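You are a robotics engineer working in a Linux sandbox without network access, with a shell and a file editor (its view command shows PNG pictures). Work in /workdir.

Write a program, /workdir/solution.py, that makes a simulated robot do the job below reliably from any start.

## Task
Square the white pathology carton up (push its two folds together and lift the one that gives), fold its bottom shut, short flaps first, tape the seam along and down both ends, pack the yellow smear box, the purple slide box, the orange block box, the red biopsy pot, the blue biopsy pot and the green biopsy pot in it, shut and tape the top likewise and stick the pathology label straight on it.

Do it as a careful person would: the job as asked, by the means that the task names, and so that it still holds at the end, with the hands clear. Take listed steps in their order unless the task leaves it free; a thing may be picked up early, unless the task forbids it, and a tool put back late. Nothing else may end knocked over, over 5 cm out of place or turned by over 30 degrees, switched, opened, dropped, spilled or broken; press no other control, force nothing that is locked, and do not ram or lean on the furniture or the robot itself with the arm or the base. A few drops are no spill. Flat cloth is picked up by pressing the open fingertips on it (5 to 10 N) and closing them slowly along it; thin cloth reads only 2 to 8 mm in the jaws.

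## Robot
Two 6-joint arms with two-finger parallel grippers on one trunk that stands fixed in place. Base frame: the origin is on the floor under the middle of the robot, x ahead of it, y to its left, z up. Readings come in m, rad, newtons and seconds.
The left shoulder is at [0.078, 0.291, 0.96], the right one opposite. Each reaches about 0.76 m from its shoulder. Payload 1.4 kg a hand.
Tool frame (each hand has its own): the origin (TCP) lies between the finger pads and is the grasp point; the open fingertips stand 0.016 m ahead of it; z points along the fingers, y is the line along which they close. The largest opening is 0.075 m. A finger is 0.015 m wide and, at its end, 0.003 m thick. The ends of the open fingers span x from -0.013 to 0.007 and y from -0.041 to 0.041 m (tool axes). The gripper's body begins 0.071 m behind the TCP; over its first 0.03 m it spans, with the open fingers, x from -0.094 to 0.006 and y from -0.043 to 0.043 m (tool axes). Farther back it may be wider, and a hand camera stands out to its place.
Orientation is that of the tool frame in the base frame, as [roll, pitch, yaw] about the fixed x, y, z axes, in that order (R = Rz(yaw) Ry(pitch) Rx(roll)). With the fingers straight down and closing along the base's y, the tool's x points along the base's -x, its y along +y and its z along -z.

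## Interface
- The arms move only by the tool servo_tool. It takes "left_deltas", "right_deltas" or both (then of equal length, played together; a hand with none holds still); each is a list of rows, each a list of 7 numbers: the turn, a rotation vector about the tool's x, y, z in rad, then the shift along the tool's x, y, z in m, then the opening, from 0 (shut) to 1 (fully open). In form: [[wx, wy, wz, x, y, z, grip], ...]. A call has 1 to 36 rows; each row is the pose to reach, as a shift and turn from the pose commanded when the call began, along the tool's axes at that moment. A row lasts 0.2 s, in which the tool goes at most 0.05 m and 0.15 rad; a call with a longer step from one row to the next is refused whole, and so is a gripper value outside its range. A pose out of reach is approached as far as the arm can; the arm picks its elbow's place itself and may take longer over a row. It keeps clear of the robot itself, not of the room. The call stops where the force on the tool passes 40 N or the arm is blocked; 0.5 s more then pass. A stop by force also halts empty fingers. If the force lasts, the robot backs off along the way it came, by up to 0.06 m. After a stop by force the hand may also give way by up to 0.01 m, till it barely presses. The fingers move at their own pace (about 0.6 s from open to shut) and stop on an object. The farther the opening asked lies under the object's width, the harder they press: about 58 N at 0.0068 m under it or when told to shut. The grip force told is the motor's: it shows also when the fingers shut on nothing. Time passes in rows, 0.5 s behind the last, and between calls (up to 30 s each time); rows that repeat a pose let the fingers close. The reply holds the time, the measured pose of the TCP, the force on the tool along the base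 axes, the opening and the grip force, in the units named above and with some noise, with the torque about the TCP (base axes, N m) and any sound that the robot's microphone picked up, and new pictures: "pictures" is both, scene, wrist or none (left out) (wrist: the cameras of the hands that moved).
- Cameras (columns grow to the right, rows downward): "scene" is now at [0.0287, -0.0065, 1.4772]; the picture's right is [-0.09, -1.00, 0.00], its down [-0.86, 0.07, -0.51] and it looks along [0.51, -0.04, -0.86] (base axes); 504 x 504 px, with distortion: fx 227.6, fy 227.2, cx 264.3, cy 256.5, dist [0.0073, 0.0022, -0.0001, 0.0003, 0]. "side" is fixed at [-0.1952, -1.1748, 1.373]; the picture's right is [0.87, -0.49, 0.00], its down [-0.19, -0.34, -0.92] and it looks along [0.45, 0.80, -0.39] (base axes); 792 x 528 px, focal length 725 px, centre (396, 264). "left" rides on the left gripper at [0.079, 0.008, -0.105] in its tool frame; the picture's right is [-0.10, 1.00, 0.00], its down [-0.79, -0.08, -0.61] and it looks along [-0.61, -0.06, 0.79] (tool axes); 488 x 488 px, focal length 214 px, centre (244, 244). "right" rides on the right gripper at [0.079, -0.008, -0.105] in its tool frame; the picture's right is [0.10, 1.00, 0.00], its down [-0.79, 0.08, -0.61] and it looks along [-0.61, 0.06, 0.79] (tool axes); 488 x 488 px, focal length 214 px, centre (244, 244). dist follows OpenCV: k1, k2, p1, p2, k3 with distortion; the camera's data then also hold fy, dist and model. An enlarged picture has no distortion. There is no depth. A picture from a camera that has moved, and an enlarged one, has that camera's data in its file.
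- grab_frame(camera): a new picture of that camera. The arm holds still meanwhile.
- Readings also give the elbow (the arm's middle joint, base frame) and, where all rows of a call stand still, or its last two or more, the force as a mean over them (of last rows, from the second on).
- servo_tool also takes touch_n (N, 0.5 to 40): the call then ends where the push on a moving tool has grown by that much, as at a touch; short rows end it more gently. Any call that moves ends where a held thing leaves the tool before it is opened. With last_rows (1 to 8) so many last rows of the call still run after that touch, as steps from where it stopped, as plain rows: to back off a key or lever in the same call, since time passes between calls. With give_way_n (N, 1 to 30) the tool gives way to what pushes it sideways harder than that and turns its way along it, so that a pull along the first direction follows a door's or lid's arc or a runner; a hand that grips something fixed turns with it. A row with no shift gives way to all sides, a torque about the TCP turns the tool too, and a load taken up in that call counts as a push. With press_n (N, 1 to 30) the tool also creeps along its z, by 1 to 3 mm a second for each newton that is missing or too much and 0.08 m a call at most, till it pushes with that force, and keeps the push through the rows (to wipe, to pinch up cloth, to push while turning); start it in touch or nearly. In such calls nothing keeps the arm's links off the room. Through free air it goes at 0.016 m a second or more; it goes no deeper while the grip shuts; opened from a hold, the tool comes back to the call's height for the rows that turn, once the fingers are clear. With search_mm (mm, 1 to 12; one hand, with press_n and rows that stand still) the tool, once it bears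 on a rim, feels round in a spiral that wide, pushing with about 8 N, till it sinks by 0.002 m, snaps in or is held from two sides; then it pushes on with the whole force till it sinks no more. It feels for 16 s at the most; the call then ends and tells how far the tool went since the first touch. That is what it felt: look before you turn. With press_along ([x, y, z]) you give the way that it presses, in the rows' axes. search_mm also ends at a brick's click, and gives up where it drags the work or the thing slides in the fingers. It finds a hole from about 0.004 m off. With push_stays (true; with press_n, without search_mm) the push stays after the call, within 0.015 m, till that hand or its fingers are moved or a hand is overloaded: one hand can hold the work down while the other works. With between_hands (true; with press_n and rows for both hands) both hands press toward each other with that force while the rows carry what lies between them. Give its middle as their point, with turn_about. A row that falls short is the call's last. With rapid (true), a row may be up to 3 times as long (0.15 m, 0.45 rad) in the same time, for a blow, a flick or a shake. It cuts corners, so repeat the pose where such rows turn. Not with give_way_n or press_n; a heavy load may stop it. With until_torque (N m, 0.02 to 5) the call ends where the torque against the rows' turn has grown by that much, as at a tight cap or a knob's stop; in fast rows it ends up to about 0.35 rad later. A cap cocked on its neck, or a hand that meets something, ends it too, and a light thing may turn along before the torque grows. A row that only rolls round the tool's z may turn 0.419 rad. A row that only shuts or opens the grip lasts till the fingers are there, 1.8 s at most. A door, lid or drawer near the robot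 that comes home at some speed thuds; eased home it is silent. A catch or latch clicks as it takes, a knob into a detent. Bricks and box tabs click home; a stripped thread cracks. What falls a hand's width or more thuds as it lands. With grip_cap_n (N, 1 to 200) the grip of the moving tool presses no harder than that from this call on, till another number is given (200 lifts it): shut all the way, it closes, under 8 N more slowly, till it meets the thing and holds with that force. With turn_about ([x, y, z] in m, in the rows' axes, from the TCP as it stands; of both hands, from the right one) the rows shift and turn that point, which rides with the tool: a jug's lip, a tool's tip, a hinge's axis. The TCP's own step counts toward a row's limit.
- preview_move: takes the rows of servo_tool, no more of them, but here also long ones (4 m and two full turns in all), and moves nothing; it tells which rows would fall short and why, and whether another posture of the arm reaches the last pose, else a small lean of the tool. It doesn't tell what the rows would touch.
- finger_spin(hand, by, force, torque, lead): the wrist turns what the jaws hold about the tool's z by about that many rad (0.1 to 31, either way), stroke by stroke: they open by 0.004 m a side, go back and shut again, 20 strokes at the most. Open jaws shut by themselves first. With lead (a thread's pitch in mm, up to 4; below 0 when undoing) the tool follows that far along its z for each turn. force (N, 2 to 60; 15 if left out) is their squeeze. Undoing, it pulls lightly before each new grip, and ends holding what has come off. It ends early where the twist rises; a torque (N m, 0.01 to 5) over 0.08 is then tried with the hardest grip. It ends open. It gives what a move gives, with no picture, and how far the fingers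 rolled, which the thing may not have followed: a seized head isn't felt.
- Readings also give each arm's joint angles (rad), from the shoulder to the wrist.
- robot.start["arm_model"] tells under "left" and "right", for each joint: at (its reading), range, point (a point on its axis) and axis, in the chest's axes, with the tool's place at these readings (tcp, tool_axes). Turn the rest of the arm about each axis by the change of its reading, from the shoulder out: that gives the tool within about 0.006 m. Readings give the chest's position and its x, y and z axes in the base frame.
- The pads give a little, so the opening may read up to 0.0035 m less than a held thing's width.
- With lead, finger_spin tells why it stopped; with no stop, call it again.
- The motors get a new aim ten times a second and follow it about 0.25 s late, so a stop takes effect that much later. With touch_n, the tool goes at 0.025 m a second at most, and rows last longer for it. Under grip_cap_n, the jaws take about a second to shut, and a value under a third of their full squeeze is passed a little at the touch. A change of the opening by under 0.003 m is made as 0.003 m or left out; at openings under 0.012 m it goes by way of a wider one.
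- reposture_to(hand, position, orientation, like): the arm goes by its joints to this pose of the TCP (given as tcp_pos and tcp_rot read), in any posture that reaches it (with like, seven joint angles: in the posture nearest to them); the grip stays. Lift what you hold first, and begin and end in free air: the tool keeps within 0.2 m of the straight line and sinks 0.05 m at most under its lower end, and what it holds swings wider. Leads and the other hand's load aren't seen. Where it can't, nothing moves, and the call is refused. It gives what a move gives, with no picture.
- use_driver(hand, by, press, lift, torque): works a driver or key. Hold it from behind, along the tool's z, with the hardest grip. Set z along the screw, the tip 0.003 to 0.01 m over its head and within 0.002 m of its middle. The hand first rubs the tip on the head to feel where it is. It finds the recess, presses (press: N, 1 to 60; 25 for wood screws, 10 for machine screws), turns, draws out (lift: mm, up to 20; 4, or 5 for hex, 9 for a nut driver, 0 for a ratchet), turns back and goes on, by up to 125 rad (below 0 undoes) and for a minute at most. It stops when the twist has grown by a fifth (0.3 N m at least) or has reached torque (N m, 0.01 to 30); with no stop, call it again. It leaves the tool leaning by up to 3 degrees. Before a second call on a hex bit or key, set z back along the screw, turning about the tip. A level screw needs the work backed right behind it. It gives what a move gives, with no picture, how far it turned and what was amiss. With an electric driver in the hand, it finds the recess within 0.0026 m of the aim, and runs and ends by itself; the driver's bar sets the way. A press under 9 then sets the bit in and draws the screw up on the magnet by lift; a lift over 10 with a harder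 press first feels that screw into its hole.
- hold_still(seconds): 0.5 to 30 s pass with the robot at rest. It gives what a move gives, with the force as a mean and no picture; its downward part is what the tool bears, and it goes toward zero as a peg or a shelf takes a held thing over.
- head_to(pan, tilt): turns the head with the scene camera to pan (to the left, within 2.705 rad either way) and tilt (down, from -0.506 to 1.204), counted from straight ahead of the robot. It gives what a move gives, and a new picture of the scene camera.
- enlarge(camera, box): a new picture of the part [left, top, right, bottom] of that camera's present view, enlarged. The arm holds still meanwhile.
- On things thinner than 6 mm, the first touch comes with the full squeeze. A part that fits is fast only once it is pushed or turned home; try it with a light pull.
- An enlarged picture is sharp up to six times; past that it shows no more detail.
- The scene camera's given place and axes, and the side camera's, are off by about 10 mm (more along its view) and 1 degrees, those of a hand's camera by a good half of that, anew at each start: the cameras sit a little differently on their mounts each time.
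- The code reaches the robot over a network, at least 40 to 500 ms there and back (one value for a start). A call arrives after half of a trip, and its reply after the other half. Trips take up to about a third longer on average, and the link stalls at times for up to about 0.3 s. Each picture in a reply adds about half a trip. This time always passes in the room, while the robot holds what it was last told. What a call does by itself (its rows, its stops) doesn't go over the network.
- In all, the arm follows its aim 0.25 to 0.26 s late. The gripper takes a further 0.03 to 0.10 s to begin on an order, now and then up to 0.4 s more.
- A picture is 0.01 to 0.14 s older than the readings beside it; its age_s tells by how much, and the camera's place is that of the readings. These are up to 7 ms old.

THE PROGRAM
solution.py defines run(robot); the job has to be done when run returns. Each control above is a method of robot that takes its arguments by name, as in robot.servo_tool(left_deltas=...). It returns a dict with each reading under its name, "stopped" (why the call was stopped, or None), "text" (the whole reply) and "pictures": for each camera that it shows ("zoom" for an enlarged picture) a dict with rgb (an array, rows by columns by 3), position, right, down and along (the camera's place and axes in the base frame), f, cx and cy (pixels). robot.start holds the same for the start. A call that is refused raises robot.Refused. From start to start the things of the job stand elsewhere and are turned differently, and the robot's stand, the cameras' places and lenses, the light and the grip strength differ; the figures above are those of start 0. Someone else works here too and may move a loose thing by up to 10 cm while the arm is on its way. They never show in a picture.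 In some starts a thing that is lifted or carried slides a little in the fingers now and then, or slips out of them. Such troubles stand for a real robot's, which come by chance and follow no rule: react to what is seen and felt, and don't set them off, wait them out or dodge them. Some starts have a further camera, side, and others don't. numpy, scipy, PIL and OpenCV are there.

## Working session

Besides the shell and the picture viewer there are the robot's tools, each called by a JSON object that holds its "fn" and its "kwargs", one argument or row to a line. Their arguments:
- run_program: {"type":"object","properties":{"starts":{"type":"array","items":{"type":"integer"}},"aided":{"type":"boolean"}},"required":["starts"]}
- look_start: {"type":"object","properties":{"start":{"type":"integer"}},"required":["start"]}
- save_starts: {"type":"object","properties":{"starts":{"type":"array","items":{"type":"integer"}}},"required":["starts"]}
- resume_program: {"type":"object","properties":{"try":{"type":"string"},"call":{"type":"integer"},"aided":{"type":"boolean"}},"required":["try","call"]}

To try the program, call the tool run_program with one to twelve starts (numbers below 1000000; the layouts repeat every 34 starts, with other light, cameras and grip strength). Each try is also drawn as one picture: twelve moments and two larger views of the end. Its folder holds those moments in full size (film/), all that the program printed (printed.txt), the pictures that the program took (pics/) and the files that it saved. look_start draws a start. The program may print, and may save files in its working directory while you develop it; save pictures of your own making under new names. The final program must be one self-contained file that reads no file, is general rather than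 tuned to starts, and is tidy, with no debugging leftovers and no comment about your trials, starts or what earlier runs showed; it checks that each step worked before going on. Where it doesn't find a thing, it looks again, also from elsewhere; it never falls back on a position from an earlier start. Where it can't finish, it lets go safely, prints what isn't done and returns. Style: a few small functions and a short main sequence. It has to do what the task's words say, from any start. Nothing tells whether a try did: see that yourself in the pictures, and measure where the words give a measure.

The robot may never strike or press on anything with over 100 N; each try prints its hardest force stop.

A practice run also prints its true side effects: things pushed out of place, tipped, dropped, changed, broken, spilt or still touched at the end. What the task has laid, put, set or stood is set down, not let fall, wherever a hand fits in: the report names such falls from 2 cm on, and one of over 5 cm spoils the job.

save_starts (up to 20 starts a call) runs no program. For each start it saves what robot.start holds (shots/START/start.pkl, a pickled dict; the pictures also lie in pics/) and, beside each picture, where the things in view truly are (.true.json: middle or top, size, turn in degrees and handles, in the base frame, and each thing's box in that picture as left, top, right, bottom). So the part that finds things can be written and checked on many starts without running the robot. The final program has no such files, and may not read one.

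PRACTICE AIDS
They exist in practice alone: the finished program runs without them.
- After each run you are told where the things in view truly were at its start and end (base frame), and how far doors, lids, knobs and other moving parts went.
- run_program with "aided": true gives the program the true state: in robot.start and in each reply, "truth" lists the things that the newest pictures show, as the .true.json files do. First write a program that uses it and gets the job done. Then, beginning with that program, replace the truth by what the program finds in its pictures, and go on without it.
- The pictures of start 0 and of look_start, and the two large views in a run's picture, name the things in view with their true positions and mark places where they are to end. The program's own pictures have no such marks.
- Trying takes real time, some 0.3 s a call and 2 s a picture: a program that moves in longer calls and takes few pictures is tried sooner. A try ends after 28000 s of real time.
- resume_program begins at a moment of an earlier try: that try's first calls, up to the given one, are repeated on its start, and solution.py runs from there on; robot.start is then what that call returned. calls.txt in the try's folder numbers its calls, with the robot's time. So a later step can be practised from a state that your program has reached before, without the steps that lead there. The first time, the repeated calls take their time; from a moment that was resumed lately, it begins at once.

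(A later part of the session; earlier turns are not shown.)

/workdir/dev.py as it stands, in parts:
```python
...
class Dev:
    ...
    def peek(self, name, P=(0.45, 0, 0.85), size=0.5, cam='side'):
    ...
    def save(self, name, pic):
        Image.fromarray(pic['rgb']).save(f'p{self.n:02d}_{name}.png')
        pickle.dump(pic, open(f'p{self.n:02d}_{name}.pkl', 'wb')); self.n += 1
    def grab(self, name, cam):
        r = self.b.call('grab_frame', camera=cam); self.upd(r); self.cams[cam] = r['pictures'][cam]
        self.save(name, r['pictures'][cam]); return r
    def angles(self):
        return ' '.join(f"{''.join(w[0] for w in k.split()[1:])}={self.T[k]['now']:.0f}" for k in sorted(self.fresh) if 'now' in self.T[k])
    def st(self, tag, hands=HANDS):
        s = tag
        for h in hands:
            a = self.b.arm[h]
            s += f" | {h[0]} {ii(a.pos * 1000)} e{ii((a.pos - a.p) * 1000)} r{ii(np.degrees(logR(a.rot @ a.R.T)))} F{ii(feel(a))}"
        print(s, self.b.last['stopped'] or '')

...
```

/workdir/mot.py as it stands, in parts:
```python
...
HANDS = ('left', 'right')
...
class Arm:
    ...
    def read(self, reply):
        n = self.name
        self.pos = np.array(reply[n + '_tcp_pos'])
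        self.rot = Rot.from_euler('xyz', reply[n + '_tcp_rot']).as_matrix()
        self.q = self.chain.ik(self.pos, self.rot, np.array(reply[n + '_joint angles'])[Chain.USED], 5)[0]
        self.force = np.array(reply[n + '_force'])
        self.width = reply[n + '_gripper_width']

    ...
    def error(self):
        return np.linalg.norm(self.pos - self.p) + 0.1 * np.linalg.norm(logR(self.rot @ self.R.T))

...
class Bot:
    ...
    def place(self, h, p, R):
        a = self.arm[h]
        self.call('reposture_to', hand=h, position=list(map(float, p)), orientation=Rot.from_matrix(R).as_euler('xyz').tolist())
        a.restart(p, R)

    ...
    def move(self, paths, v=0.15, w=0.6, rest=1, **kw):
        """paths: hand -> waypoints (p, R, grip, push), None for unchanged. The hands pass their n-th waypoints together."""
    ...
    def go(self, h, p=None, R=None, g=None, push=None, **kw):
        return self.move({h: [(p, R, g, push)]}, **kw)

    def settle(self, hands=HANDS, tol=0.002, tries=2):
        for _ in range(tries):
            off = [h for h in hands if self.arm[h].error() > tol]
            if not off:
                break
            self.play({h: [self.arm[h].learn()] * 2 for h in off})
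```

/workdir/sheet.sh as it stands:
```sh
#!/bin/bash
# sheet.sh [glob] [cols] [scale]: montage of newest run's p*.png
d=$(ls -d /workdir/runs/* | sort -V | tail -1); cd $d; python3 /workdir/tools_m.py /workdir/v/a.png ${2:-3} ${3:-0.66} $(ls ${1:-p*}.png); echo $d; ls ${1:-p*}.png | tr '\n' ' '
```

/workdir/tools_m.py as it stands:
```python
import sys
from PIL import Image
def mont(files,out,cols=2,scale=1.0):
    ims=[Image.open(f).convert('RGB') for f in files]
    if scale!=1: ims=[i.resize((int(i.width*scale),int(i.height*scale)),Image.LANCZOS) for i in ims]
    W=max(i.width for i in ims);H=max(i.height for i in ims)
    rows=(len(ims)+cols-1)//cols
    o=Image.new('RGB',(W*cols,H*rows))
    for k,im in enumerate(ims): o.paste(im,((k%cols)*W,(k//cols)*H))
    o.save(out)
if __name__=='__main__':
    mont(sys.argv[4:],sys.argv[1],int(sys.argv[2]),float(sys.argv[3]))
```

View /workdir/v/a.png

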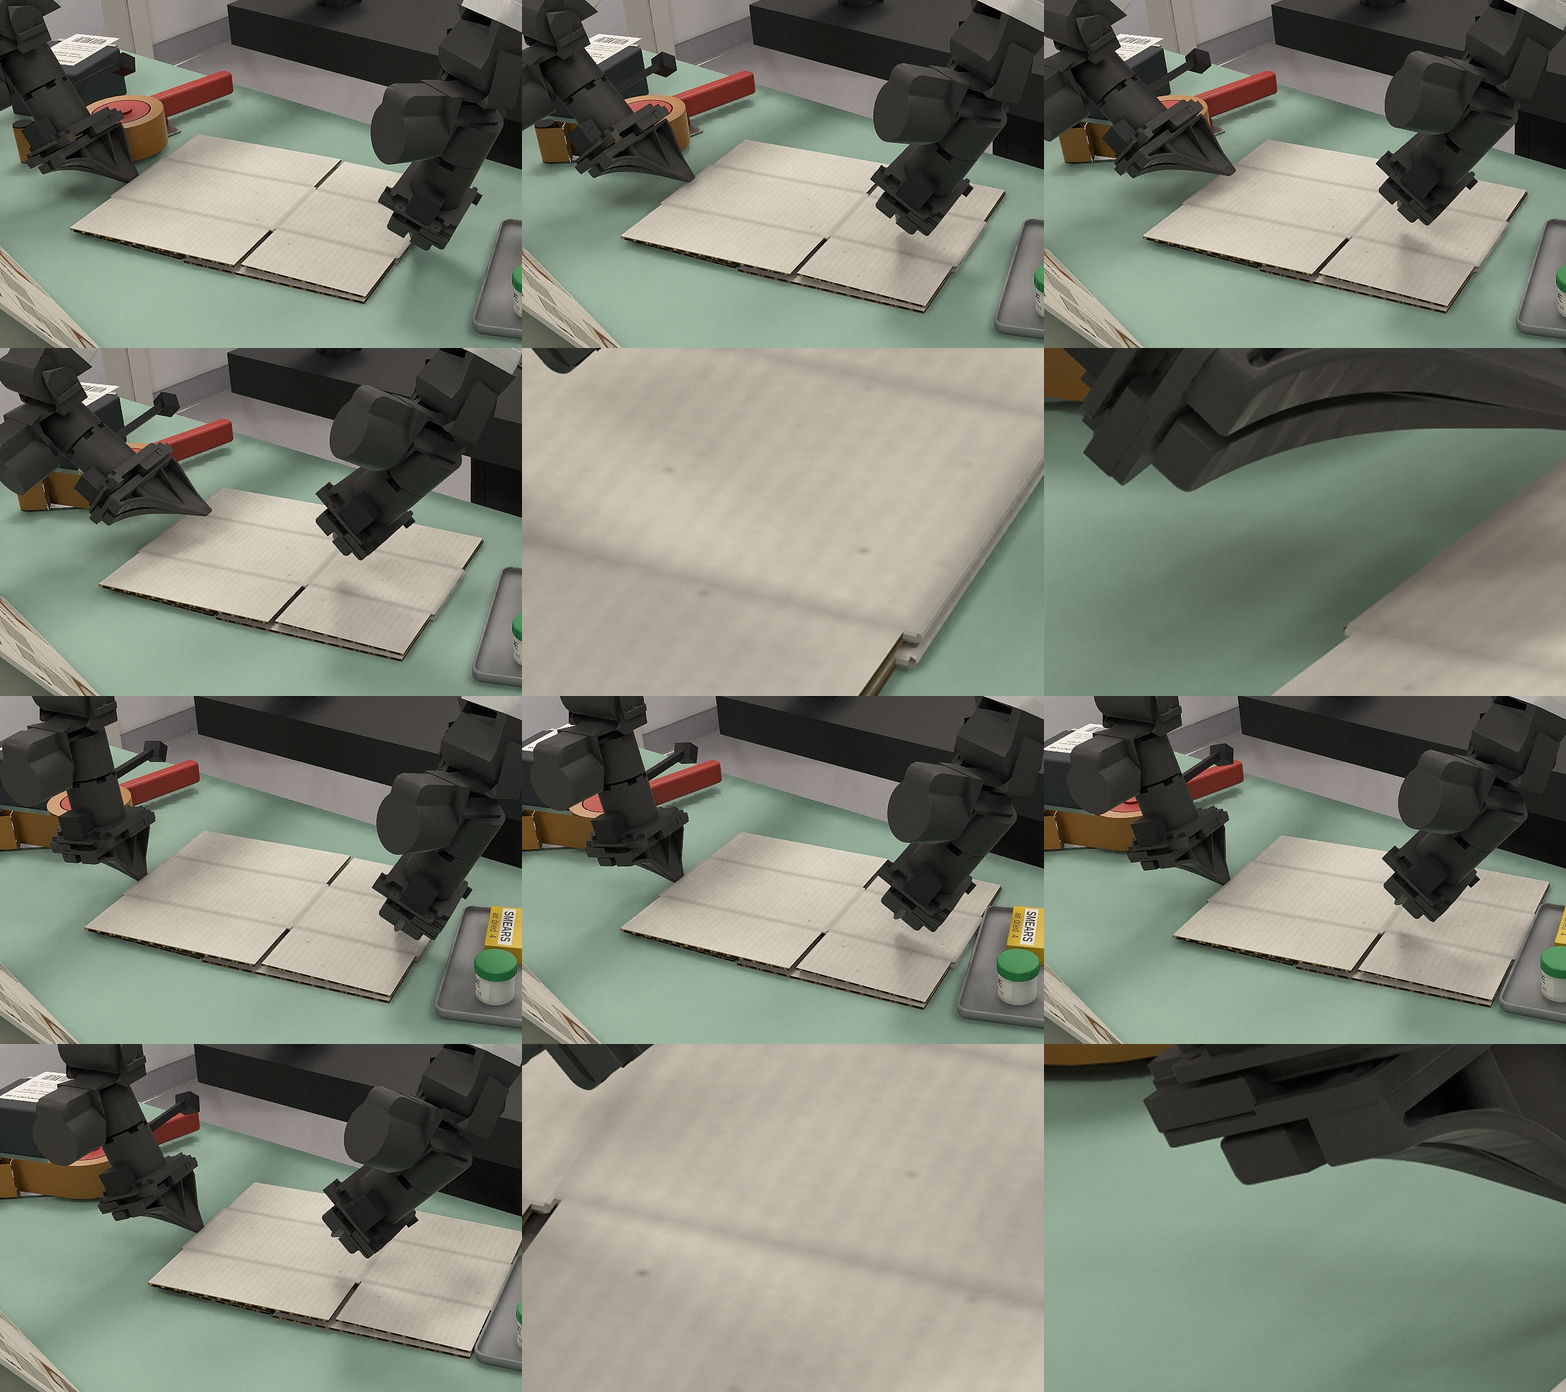

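```bash
cd /workdir; cat > solution.py <<'E'
import sys
sys.path.insert(0,'/workdir')
from dev import *
def run(robot):
    b=Bot(robot); d=Dev(b)
    b.place('right',[0.35,-0.3,1.0],Ry(-15)@DOWN); b.place('left',[0.35,0.3,1.0],Ry(-15)@DOWN)
    for tl,tr in ((25,25),(25,0),(0,25)):
        d.grab('s','side')
        t=d.T['C inside']; yaw=t['yaw']; M=Rz(yaw); X,Y,Z=M.T
        c=np.array(t['top']); c[2]=0.74; c+=0.045*Y
        RL=Rz(yaw+90)@Rx(-tl)@DOWN; RR=Rz(yaw+90)@Rx(tr)@DOWN
        tip=lambda P,R: P-0.016*R[:,2]
        pl=tip(c-0.125*X+0.002*Z,RL); pr=tip(c+0.275*X+0.002*Z,RR)
        b.move({'left':[(pl+0.12*Z,RL,0),(pl+0.02*Z,)],'right':[(pr+0.12*Z,RR,0),(pr+0.02*Z,)]})
        b.settle()
        b.move({'left':[(pl,),(None,None,None,-3*Z)],'right':[(pr,),(None,None,None,-3*Z)]},v=0.03); d.st('down')
        b.move({'left':[(pl+0.012*X,)],'right':[(pr-0.012*X,)]},v=0.03); d.st('touch')
        for F in (8,14,20,26):
            b.move({'left':[(None,None,None,F*X-4*Z)],'right':[(None,None,None,-F*X-2*Z)]}); d.st(f'F{F}')
            d.peek('a',c+0.07*X+0.05*Z,0.6); print(d.angles())
            if d.T['C left wall']['now']>10: return
            if max(b.arm[h].error() for h in HANDS)>0.04: break
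        d.peek('l',c-0.11*X,0.12); d.peek('r',c+0.26*X,0.12)
        b.move({'left':[(pl,None,None,0*X),(pl+0.1*Z,)],'right':[(pr,None,None,0*X),(pr+0.1*Z,)]})
E
```

```text
(no output)
```

{"fn": "run_program", "kwargs": {
  "starts": [31],
  "aided": true
}}

```text
start 31: the program ran to its end; ended at 75 s after 52 calls; force stops 0; side effects: none; picture: runs/009_start31/film.png
truly, at the start (base frame, m): white pathology carton middle [0.418, -0.034, 0.742], turned -77.0 degrees; yellow smear box middle [0.347, 0.215, 0.755], turned 24.0 degrees; white pathology carton inside top [0.375, -0.044, 0.818], turned -77.0 degrees; purple slide box middle [0.283, 0.373, 0.759], turned 25.0 degrees; orange block box middle [0.315, 0.294, 0.761], turned 18.0 degrees; red biopsy pot middle [0.371, 0.408, 0.765], turned 22.0 degrees; blue biopsy pot middle [0.403, 0.33, 0.765], turned 22.0 degrees; green biopsy pot middle [0.435, 0.251, 0.765], turned 22.0 degrees; pathology label middle [0.34, -0.571, 0.815], turned -72.0 degrees; specimen tray middle [0.352, 0.309, 0.746], turned 22.0 degrees; white pathology carton left bottom flap middle [0.328, -0.019, 0.748], turned to 0.0 degrees (shut 90.0, open 0.0); white pathology carton front bottom flap middle [0.332, -0.054, 0.742], turned to 0.0 degrees (shut 90.0, open 0.0); white pathology carton left wall middle [0.41, 0.0, 0.748], turned to 2.0 degrees (shut 90.0, open 0.0); white pathology carton back bottom flap middle [0.366, -0.2, 0.751], turned to 0.0 degrees (shut 90.0, open 0.0); white pathology carton back wall middle [0.453, -0.18, 0.751], turned to 178.0 degrees (shut 90.0, open 0.0); white pathology carton left top flap middle [0.493, 0.02, 0.748], turned to 0.0 degrees (shut 90.0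, open 0.0)
truly, at the end (base frame, m): white pathology carton middle [0.413, -0.021, 0.742], turned -77.0 degrees; yellow smear box middle [0.347, 0.215, 0.755], turned 24.0 degrees; white pathology carton inside top [0.369, -0.031, 0.818], turned -77.0 degrees; purple slide box middle [0.283, 0.373, 0.759], turned 25.0 degrees; orange block box middle [0.315, 0.294, 0.761], turned 18.0 degrees; red biopsy pot middle [0.371, 0.408, 0.765], turned 22.0 degrees; blue biopsy pot middle [0.403, 0.33, 0.765], turned 22.0 degrees; green biopsy pot middle [0.435, 0.251, 0.765], turned 22.0 degrees; pathology label middle [0.34, -0.571, 0.815], turned -72.0 degrees; white pathology carton left wall middle [0.405, 0.013, 0.748], turned to 2.0 degrees (shut 90.0, open 0.0); red tape gun middle [0.381, -0.381, 0.769], turned -8.0 degrees; white pathology carton right wall middle [0.455, -0.201, 0.744], turned to 2.0 degrees (shut 90.0, open 0.0); white pathology carton left top flap middle [0.488, 0.032, 0.748], turned to 0.0 degrees (shut 90.0, open 0.0); white pathology carton left bottom flap middle [0.322, -0.006, 0.748], turned to 0.0 degrees (shut 90.0, open 0.0); white pathology carton right top flap middle [0.537, -0.182, 0.744], turned to -0.0 degrees (shut 90.0, open 0.0); white pathology carton back wall middle [0.447, -0.167, 0.751], turned to 178.0 degrees (shut 90.0, open 0.0)
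truly, parts that move: white pathology carton left bottom flap turns from 90 (shut) to 0 (open) degrees: 0 at the start, 0 to 0 on the way, 0 at the end; white pathology carton front bottom flap turns from 90 (shut) to 0 (open) degrees: 0 at the start, 0 to 0 on the way, 0 at the end; white pathology carton left wall turns from 90 (shut) to 0 (open) degrees: 2 at the start, 2 to 2 on the way, 2 at the end; white pathology carton back bottom flap turns from 90 (shut) to 0 (open) degrees: 0 at the start, 0 to 0 on the way, 0 at the end; white pathology carton back wall turns from 90 (shut) to 0 (open) degrees: 178 at the start, 178 to 178 on the way, 178 at the end; white pathology carton left top flap turns from 90 (shut) to 0 (open) degrees: 0 at the start, 0 to 0 on the way, 0 at the end; white pathology carton right top flap turns from 90 (shut) to 0 (open) degrees: -0 at the start, -0 to -0 on the way, -0 at the end; white pathology carton back top flap turns from 90 (shut) to 0 (open) degrees: 0 at the start, 0 to 0 on the way, 0 at the end
down | l [387 95 755] e[-2 1 -1] r[0 1 0] F[0 0 -3] | r [484 -309 752] e[2 0 -5] r[0 0 0] F[0 0 -2] 
touch | l [387 94 756] e[-5 11 -1] r[2 1 1] F[1 -3 -5] | r [485 -305 753] e[5 -9 -3] r[0 -1 0] F[-1 2 -4] 
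F8 | l [390 85 756] e[-2 2 0] r[1 0 0] F[2 -8 -3] | r [482 -279 756] e[2 18 -1] r[2 0 1] F[-2 3 0] 
btf=0 bw=178 lbf=0 ltf=0 lw=2 rtf=-0
F14 | l [391 84 757] e[-1 1 0] r[1 0 0] F[3 -13 -3] | r [482 -277 756] e[2 20 -1] r[3 0 1] F[-4 9 1] 
btf=0 bw=178 lbf=0 ltf=0 lw=2 rtf=-0
F20 | l [392 82 757] e[0 -1 1] r[1 0 0] F[5 -19 -2] | r [481 -275 756] e[1 22 0] r[3 0 1] F[-5 14 1] 
btf=0 bw=178 lbf=0 ltf=0 lw=2 rtf=-0
F26 | l [392 81 758] e[0 -2 1] r[1 0 0] F[6 -24 -2] | r [480 -273 756] e[1 24 0] r[3 0 1] F[-7 19 1] 
btf=0 bw=178 lbf=0 ltf=0 lw=2 rtf=-0
down | l [384 98 755] e[-2 3 -2] r[0 1 0] F[0 -1 -3] | r [475 -301 755] e[-3 0 -3] r[0 0 0] F[0 0 -2] 
touch | l [384 95 755] e[-5 12 -1] r[2 2 1] F[1 -4 -7] | r [475 -298 756] e[0 -9 -2] r[0 0 0] F[0 2 -2] 
F8 | l [389 83 756] e[0 -1 -1] r[1 0 0] F[2 -7 -3] | r [473 -279 756] e[-2 10 -2] r[2 0 0] F[-2 6 -1] 
btf=0 bw=178 lbf=0 ltf=0 lw=2 rtf=-0
F14 | l [390 82 756] e[1 -2 0] r[0 0 0] F[3 -13 -2] | r [472 -277 757] e[-3 12 -1] r[3 0 0] F[-3 11 -2] 
btf=0 bw=178 lbf=0 ltf=0 lw=2 rtf=-0
F20 | l [390 80 757] e[1 -4 1] r[0 0 0] F[5 -18 -2] | r [472 -275 756] e[-3 14 -2] r[3 0 0] F[-5 17 -1] 
btf=0 bw=178 lbf=0 ltf=0 lw=2 rtf=-0
F26 | l [391 79 758] e[2 -5 1] r[0 0 0] F[6 -23 -2] | r [472 -272 757] e[-3 17 -1] r[3 0 0] F[-6 22 -1] 
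btf=0 bw=178 lbf=0 ltf=0 lw=2 rtf=-0
down | l [389 95 756] e[1 0 -2] r[0 0 0] F[0 0 -2] | r [480 -301 752] e[1 0 -4] r[0 0 0] F[0 0 -2] 
touch | l [388 94 757] e[-2 11 -1] r[2 0 0] F[0 -2 -3] | r [481 -300 753] e[4 -10 -3] r[0 -1 0] F[-1 3 -5] 
F8 | l [392 83 757] e[1 0 -1] r[1 0 0] F[2 -8 -3] | r [476 -276 754] e[-1 14 -3] r[2 0 0] F[-2 4 0] 
bw=178 ftf=0 lbf=0 ltf=0 lw=2 rtf=-0
F14 | l [392 82 757] e[2 -2 -1] r[0 0 0] F[3 -13 -3] | r [475 -274 754] e[-1 15 -2] r[2 0 1] F[-3 10 1] 
bw=178 ftf=0 lbf=0 ltf=0 lw=2 rtf=-0
F20 | l [393 80 758] e[2 -4 0] r[0 -1 0] F[5 -19 -3] | r [475 -272 755] e[-1 18 -2] r[2 0 1] F[-5 15 1] 
bw=178 ftf=0 lbf=0 ltf=0 lw=2 rtf=-0
F26 | l [394 78 758] e[4 -5 0] r[0 -1 0] F[6 -24 -3] | r [475 -270 755] e[-2 19 -1] r[3 0 1] F[-6 21 1] 
bw=178 ftf=0 lbf=0 ltf=0 lw=2 rtf=-0
```

```bash
cd /workdir; ./sheet.sh "p*_[alr]" 4 0.45
```

```text
/workdir/runs/009_start31
p01_a.png p02_a.png p03_a.png p04_a.png p05_l.png p06_r.png p08_a.png p09_a.png p10_a.png p11_a.png p12_l.png p13_r.png p15_a.png p16_a.png p17_a.png p18_a.png p19_l.png p20_r.png 
```

View /workdir/v/a.png

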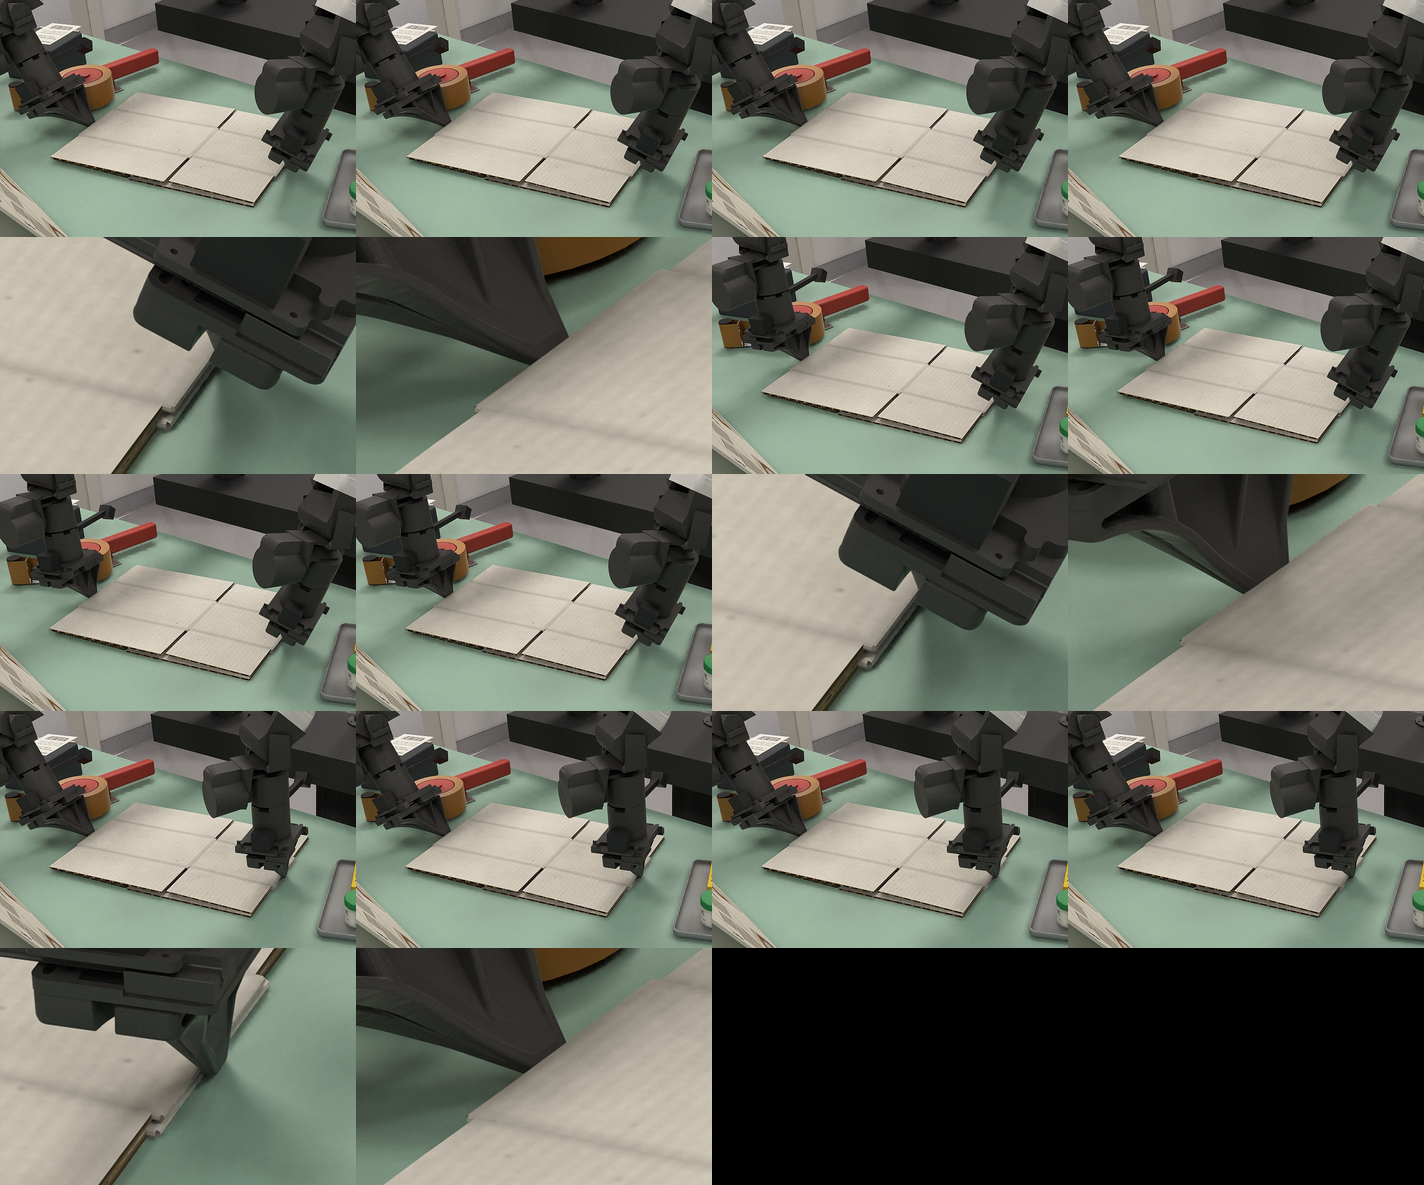

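```bash
cd /workdir; cat > solution.py <<'E'
import sys
sys.path.insert(0,'/workdir')
from dev import *
def run(robot):
    b=Bot(robot); d=Dev(b)
    b.place('right',[0.35,-0.3,1.0],Ry(-15)@DOWN); b.place('left',[0.35,0.3,1.0],Ry(-15)@DOWN)
    for tl,tr in ((25,25),(25,0),(0,25)):
        d.grab('s','side')
        t=d.T['C inside']; yaw=t['yaw']; M=Rz(yaw); X,Y,Z=M.T
        c=np.array(t['top']); c[2]=0.74; c+=0.045*Y
        RL=Rz(yaw+90)@Rx(-tl)@DOWN; RR=Rz(yaw+90)@Rx(tr)@DOWN
        tip=lambda P,R: P-0.016*R[:,2]
        pl=tip(c-0.125*X+0.002*Z,RL); pr=tip(c+0.275*X+0.002*Z,RR)
        b.move({'left':[(pl+0.12*Z,RL,0),(pl+0.02*Z,)],'right':[(pr+0.12*Z,RR,0),(pr+0.02*Z,)]})
        b.settle()
        b.move({'left':[(pl,),(None,None,None,-3*Z)],'right':[(pr,),(None,None,None,-3*Z)]},v=0.03)
        b.move({'left':[(pl+0.012*X,)],'right':[(pr-0.025*X,)]},v=0.03)
        for F,up in ((12,0),(12,0.015),(20,0.015),(26,0.02),(32,0.025),(36,0.03)):
            b.move({'left':[(None,None,None,F*X-4*Z)],'right':[(pr-0.025*X+up*Z,None,None,-F*X+F*up/0.37*Z)]},v=0.03); d.st(f'F{F}')
            if up:
                d.peek('a',c+0.07*X+0.05*Z,0.6); print(d.angles())
                if d.T['C left wall']['now']>10: return
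            if max(b.arm[h].error() for h in HANDS)>0.04 or b.last['stopped']: break
        b.move({'left':[(None,None,None,10*X-4*Z),(pl,None,None,0*X),(pl+0.1*Z,)],'right':[(pr-0.025*X,None,None,-10*X),(pr,None,None,0*X),(pr+0.1*Z,)]})
E
```

```text
(no output)
```

{"fn": "run_program", "kwargs": {
  "starts": [31],
  "aided": true
}}

```text
start 31: the program ran to its end; ended at 27 s after 19 calls; force stops 0; side effects: lab carton right is still touched; lab carton left is still touched; lab carton left top is still touched; picture: runs/010_start31/film.png
truly, at the start (base frame, m): white pathology carton middle [0.418, -0.034, 0.742], turned -77.0 degrees; yellow smear box middle [0.347, 0.215, 0.755], turned 24.0 degrees; white pathology carton inside top [0.375, -0.044, 0.818], turned -77.0 degrees; purple slide box middle [0.283, 0.373, 0.759], turned 25.0 degrees; orange block box middle [0.315, 0.294, 0.761], turned 18.0 degrees; red biopsy pot middle [0.371, 0.408, 0.765], turned 22.0 degrees; blue biopsy pot middle [0.403, 0.33, 0.765], turned 22.0 degrees; green biopsy pot middle [0.435, 0.251, 0.765], turned 22.0 degrees; pathology label middle [0.34, -0.571, 0.815], turned -72.0 degrees; specimen tray middle [0.352, 0.309, 0.746], turned 22.0 degrees; white pathology carton left bottom flap middle [0.328, -0.019, 0.748], turned to 0.0 degrees (shut 90.0, open 0.0); white pathology carton front bottom flap middle [0.332, -0.054, 0.742], turned to 0.0 degrees (shut 90.0, open 0.0); white pathology carton left wall middle [0.41, 0.0, 0.748], turned to 2.0 degrees (shut 90.0, open 0.0); white pathology carton back bottom flap middle [0.366, -0.2, 0.751], turned to 0.0 degrees (shut 90.0, open 0.0); white pathology carton back wall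 middle [0.453, -0.18, 0.751], turned to 178.0 degrees (shut 90.0, open 0.0); white pathology carton left top flap middle [0.493, 0.02, 0.748], turned to 0.0 degrees (shut 90.0, open 0.0)
truly, at the end (base frame, m): white pathology carton middle [0.431, -0.116, 0.781], turned -84.0 degrees; yellow smear box middle [0.347, 0.215, 0.755], turned 24.0 degrees; white pathology carton inside top [0.389, -0.148, 0.853], turned -84.0 degrees; purple slide box middle [0.283, 0.373, 0.759], turned 25.0 degrees; orange block box middle [0.315, 0.294, 0.761], turned 18.0 degrees; red biopsy pot middle [0.371, 0.408, 0.765], turned 22.0 degrees; blue biopsy pot middle [0.403, 0.33, 0.765], turned 22.0 degrees; green biopsy pot middle [0.435, 0.251, 0.765], turned 22.0 degrees; pathology label middle [0.34, -0.571, 0.815], turned -72.0 degrees; white pathology carton right wall middle [0.438, -0.19, 0.813], turned to 135.0 degrees (shut 90.0, open 0.0); white pathology carton left wall middle [0.417, 0.017, 0.89], turned to 135.0 degrees (shut 90.0, open 0.0); white pathology carton right top flap middle [0.523, -0.182, 0.812], turned to -0.1 degrees (shut 90.0, open 0.0); white pathology carton right bottom flap middle [0.354, -0.199, 0.812], turned to -0.3 degrees (shut 90.0, open 0.0); white pathology carton left top flap middle [0.502, 0.024, 0.89], turned to 2.3 degrees (shut 90.0, open 0.0); white pathology carton back wall middle [0.425, -0.057, 0.921], turned to 45.0 degrees (shut 90.0, open 0.0); white pathology carton left bottom flap middle [0.333, 0.009, 0.89], turned to 0.2 degrees (shut 90.0, open 0.0)
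truly, parts that move: white pathology carton left bottom flap turns from 90 (shut) to 0 (open) degrees: 0 at the start, 0 to 0.2 on the way, 0.2 at the end; white pathology carton front bottom flap turns from 90 (shut) to 0 (open) degrees: 0 at the start, 0 to 0.6 on the way, 0.6 at the end; white pathology carton left wall turns from 90 (shut) to 0 (open) degrees: 2 at the start, 2 to 135 on the way, 135 at the end; white pathology carton back bottom flap turns from 90 (shut) to 0 (open) degrees: 0 at the start, 0 to 0 on the way, 0 at the end; white pathology carton back wall turns from 90 (shut) to 0 (open) degrees: 178 at the start, 45 to 178 on the way, 45 at the end; white pathology carton left top flap turns from 90 (shut) to 0 (open) degrees: 0 at the start, 0 to 2.3 on the way, 2.3 at the end; white pathology carton right top flap turns from 90 (shut) to 0 (open) degrees: -0 at the start, -0.1 to -0 on the way, -0.1 at the end; white pathology carton back top flap turns from 90 (shut) to 0 (open) degrees: 0 at the start, 0 to 0 on the way, 0 at the end
F12 | l [390 90 757] e[-2 7 0] r[2 1 1] F[3 -13 -5] | r [477 -272 754] e[0 12 -3] r[1 0 1] F[-3 8 3] 
F12 | l [390 90 757] e[-2 7 0] r[2 1 1] F[3 -13 -5] | r [475 -272 767] e[-1 12 -4] r[2 1 1] F[-2 8 3] 
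btf=0 bw=178 lbf=0 ltf=0 lw=2 rtf=-0
F20 | l [392 88 757] e[0 5 1] r[2 0 1] F[5 -21 -4] | r [475 -269 773] e[-2 15 1] r[2 1 0] F[-4 16 3] 
btf=0 bw=178 lbf=0 ltf=0 lw=2 rtf=-0
F26 | l [392 86 758] e[0 4 1] r[1 0 1] F[6 -26 -4] | r [475 -266 782] e[-1 18 5] r[2 1 0] F[-5 21 2] 
bw=178 ftf=0 lbf=0 ltf=0 lw=2 rtf=-0
F32 | l [393 85 758] e[1 2 2] r[1 0 1] F[7 -31 -4] | r [474 -263 796] e[-2 21 15] r[3 1 0] F[-7 27 1] 
bw=178 ftf=0 lbf=0 ltf=0 lw=2 rtf=-0
F36 | l [421 -10 821] e[29 -92 64] r[-23 -10 -7] F[3 -13 0] | r [439 -178 859] e[-38 106 73] r[20 14 -4] F[-4 14 -3] 
bw=45 lbf=0 ltf=2 lw=135 rbf=-0 rtf=-0 rw=135
```

```bash
cd /workdir; ./sheet.sh "p*_[alr]" 4 0.45
```

```text
/workdir/runs/010_start31
p01_a.png p02_a.png p03_a.png p04_a.png p05_a.png 
```

View /workdir/v/a.png

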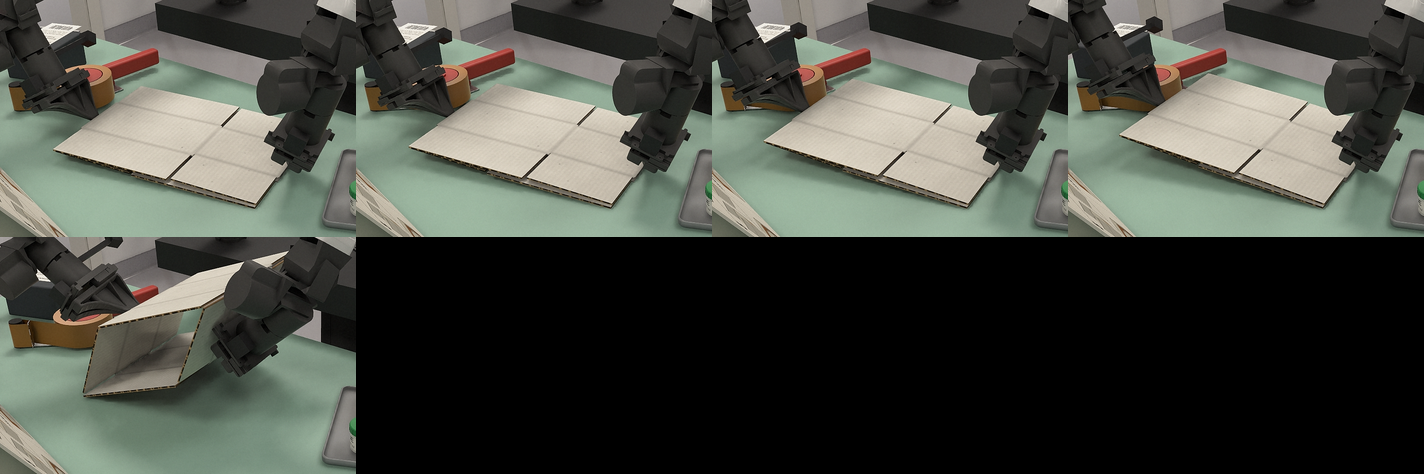

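```bash
cd /workdir
python3 -c "
from PIL import Image
a=Image.open('runs/008_start31/p05_l.png').crop((480,340,720,520)).resize((640,480),Image.LANCZOS)
b=Image.open('runs/009_start31/p19_l.png').crop((200,200,600,500)).resize((640,480),Image.LANCZOS)
o=Image.new('RGB',(1280,480)); o.paste(a,(0,0)); o.paste(b,(640,0)); o.save('v/a.png')"
```

```text
(no output)
```

View /workdir/v/a.png

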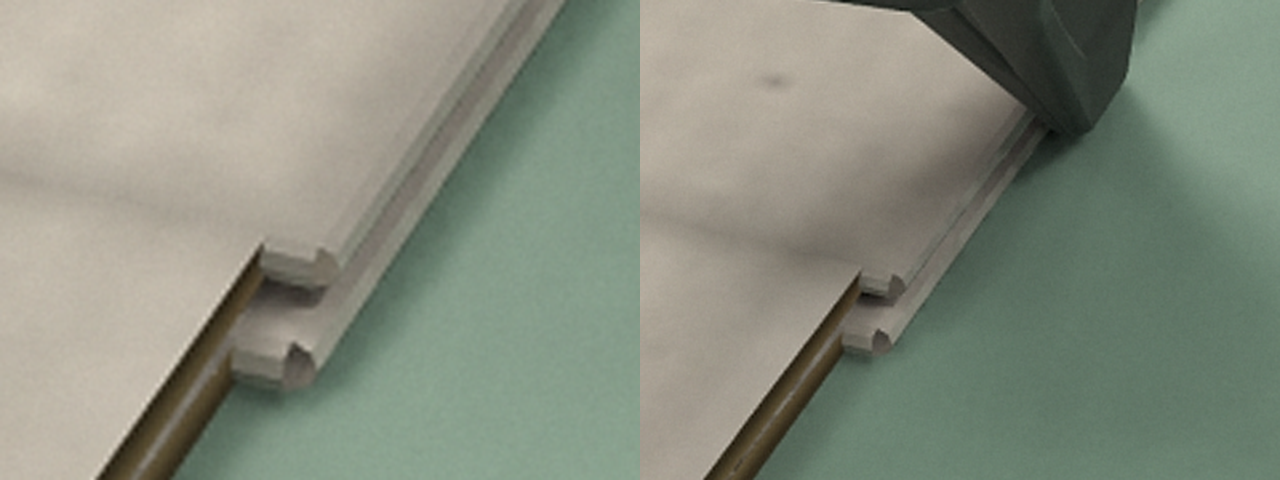

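```bash
cd /workdir; echo 0 > /workdir/cnt; cat >> dev.py <<'E'
def counter():
    import fcntl
    with open('/workdir/cnt', 'r+') as f:
        fcntl.flock(f, fcntl.LOCK_EX)
        k = int(f.read()); f.seek(0); f.write(str(k + 1)); f.truncate()
    return k
E
cat > solution.py <<'E'
import sys
sys.path.insert(0,'/workdir')
from dev import *
def run(robot):
    b=Bot(robot); d=Dev(b)
    k=counter()
    tl,tr,hl,hr=[(45,45,0,0),(45,45,0,0.006),(25,0,0,0),(35,15,0,0.002),(55,55,0,0.005),(15,15,0,0)][k]
    b.place('right',[0.35,-0.3,1.0],Ry(-15)@DOWN); b.place('left',[0.35,0.3,1.0],Ry(-15)@DOWN)
    t=d.T['C inside']; yaw=t['yaw']; M=Rz(yaw); X,Y,Z=M.T
    c=np.array(t['top']); c[2]=0.74; c+=0.045*Y
    RL=Rz(yaw+90)@Rx(-tl)@DOWN; RR=Rz(yaw+90)@Rx(tr)@DOWN
    tip=lambda P,R: P-0.016*R[:,2]
    pl=tip(c-0.122*X+0.002*Z,RL); pr=tip(c+0.268*X+0.002*Z,RR)
    b.move({'left':[(pl+0.12*Z,RL,0),(pl+0.02*Z,)],'right':[(pr+0.12*Z,RR,0),(pr+0.02*Z,)]})
    b.settle()
    b.move({'left':[(pl,),(None,None,None,-3*Z)],'right':[(pr,),(None,None,None,-3*Z)]},v=0.03)
    if hr:
        pr[2]=b.arm['right'].pos[2]+hr
        b.go('right',pr,push=0*Z); b.settle(['right'],0.0005,3)
    b.move({'left':[(pl+0.008*X,)],'right':[(pr-0.018*X,)]},v=0.03)
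    b.move({'left':[(None,None,None,4*X-12*Z)],'right':[(None,None,None,-8*X)]},v=0.03); d.st('pre')
    d.peek('l',c-0.11*X,0.15); d.peek('r',c+0.26*X,0.15)
    pr=b.arm['right'].pos.copy()
    for F in range(10,42,2):
        up=min(0.03,(F-8)*0.004)
        b.move({'left':[(None,None,None,max(4,F-14)*X-15*Z)],'right':[(pr+up*Z,None,None,-F*X+F*up/0.37*Z)]},v=0.03)
        if (b.arm['right'].pos-pr)@X<-0.03 or b.last['stopped']: break
        rd=b.last['left_force'],b.last['right_force']
    d.st(f'cfg {tl,tr,hl,hr} F{F} {rd}')
    d.peek('a',c+0.07*X+0.05*Z,0.6); print(d.angles())
E
cat > sheetn.sh <<'E'
#!/bin/bash
# sheetn.sh N glob cols scale: montage over the N newest runs
cd /workdir; f=""; for d in $(ls -d runs/* | sort -V | tail -$1); do f="$f $(ls $d/$2.png 2>/dev/null)"; done; python3 tools_m.py v/a.png ${3:-3} ${4:-0.66} $f; echo $f | sed 's#runs/##g'
E
chmod +x sheetn.sh
```

```text
(no output)
```

{"fn": "run_program", "kwargs": {
  "starts": [31,31,31,31,31,31],
  "aided": true
}}

```text
start 31: the program ran to its end; ended at 31 s after 21 calls; force stops 0; side effects: lab carton is still touched; lab carton back is still touched; picture: runs/011_start31/film.png
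truly, at the start (base frame, m): white pathology carton middle [0.418, -0.034, 0.742], turned -77.0 degrees; yellow smear box middle [0.347, 0.215, 0.755], turned 24.0 degrees; white pathology carton inside top [0.375, -0.044, 0.818], turned -77.0 degrees; purple slide box middle [0.283, 0.373, 0.759], turned 25.0 degrees; orange block box middle [0.315, 0.294, 0.761], turned 18.0 degrees; red biopsy pot middle [0.371, 0.408, 0.765], turned 22.0 degrees; blue biopsy pot middle [0.403, 0.33, 0.765], turned 22.0 degrees; green biopsy pot middle [0.435, 0.251, 0.765], turned 22.0 degrees; pathology label middle [0.34, -0.571, 0.815], turned -72.0 degrees; specimen tray middle [0.352, 0.309, 0.746], turned 22.0 degrees; white pathology carton left bottom flap middle [0.328, -0.019, 0.748], turned to 0.0 degrees (shut 90.0, open 0.0); white pathology carton front bottom flap middle [0.332, -0.054, 0.742], turned to 0.0 degrees (shut 90.0, open 0.0); white pathology carton left wall middle [0.41, 0.0, 0.748], turned to 2.0 degrees (shut 90.0, open 0.0); white pathology carton back bottom flap middle [0.366, -0.2, 0.751], turned to 0.0 degrees (shut 90.0, open 0.0); white pathology carton back wall middle [0.453, -0.18, 0.751], turned to 178.0 degrees (shut 90.0, open 0.0); white pathology carton left top flap middle [0.493, 0.02, 0.748], turned to 0.0 degrees (shut 90.0, open 0.0)
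truly, at the end (base frame, m): white pathology carton middle [0.433, -0.013, 0.78], turned -70.0 degrees; yellow smear box middle [0.347, 0.215, 0.755], turned 24.0 degrees; white pathology carton inside top [0.383, -0.003, 0.852], turned -70.0 degrees; purple slide box middle [0.283, 0.373, 0.759], turned 25.0 degrees; orange block box middle [0.315, 0.294, 0.761], turned 18.0 degrees; red biopsy pot middle [0.371, 0.408, 0.765], turned 22.0 degrees; blue biopsy pot middle [0.403, 0.33, 0.765], turned 22.0 degrees; green biopsy pot middle [0.435, 0.251, 0.765], turned 22.0 degrees; pathology label middle [0.34, -0.571, 0.815], turned -72.0 degrees; white pathology carton right wall middle [0.493, -0.173, 0.849], turned to 4.4 degrees (shut 90.0, open 0.0); white pathology carton back wall middle [0.48, -0.139, 0.846], turned to 175.6 degrees (shut 90.0, open 0.0); white pathology carton right top flap middle [0.573, -0.144, 0.848], turned to -0.0 degrees (shut 90.0, open 0.0); white pathology carton left wall middle [0.42, 0.022, 0.777], turned to 4.4 degrees (shut 90.0, open 0.0); white pathology carton back top flap middle [0.564, -0.108, 0.845], turned to 0.0 degrees (shut 90.0, open 0.0); white pathology carton right bottom flap middle [0.413, -0.203, 0.85], turned to -0.0 degrees (shut 90.0, open 0.0); white pathology carton left top flap middle [0.5, 0.051, 0.776], turned to 0.0 degrees (shut 90.0, open 0.0)
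truly, parts that move: white pathology carton left bottom flap turns from 90 (shut) to 0 (open) degrees: 0 at the start, 0 to 0 on the way, 0 at the end; white pathology carton front bottom flap turns from 90 (shut) to 0 (open) degrees: 0 at the start, 0 to 0 on the way, 0 at the end; white pathology carton left wall turns from 90 (shut) to 0 (open) degrees: 2 at the start, 2 to 4.4 on the way, 4.4 at the end; white pathology carton back bottom flap turns from 90 (shut) to 0 (open) degrees: 0 at the start, 0 to 0 on the way, 0 at the end; white pathology carton back wall turns from 90 (shut) to 0 (open) degrees: 178 at the start, 175.6 to 178 on the way, 175.6 at the end; white pathology carton left top flap turns from 90 (shut) to 0 (open) degrees: 0 at the start, 0 to 0 on the way, 0 at the end; white pathology carton right top flap turns from 90 (shut) to 0 (open) degrees: -0 at the start, -0 to -0 on the way, -0 at the end; white pathology carton back top flap turns from 90 (shut) to 0 (open) degrees: 0 at the start, 0 to 0 on the way, 0 at the end
pre | l [390 95 750] e[-1 7 -3] r[1 1 1] F[1 -7 -14] | r [488 -276 752] e[10 13 -2] r[2 -2 0] F[-3 4 2] 
cfg (45, 45, 0, 0) F28 ([-7.6, 15.4, 18.4], [8.3, -11.4, 0.4]) | l [394 91 751] e[4 3 -2] r[1 0 1] F[3 -14 -15] | r [508 -186 825] e[20 90 43] r[18 -1 -4] F[-16 3 2] 
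bbf=0 btf=0 bw=176 lbf=0 ltf=0 lw=4 rtf=-0
```

```bash
cd /workdir; ./sheet.sh "p*" 3 0.6
```

```text
/workdir/runs/011_start31
p00_l.png p01_r.png p02_a.png 
```

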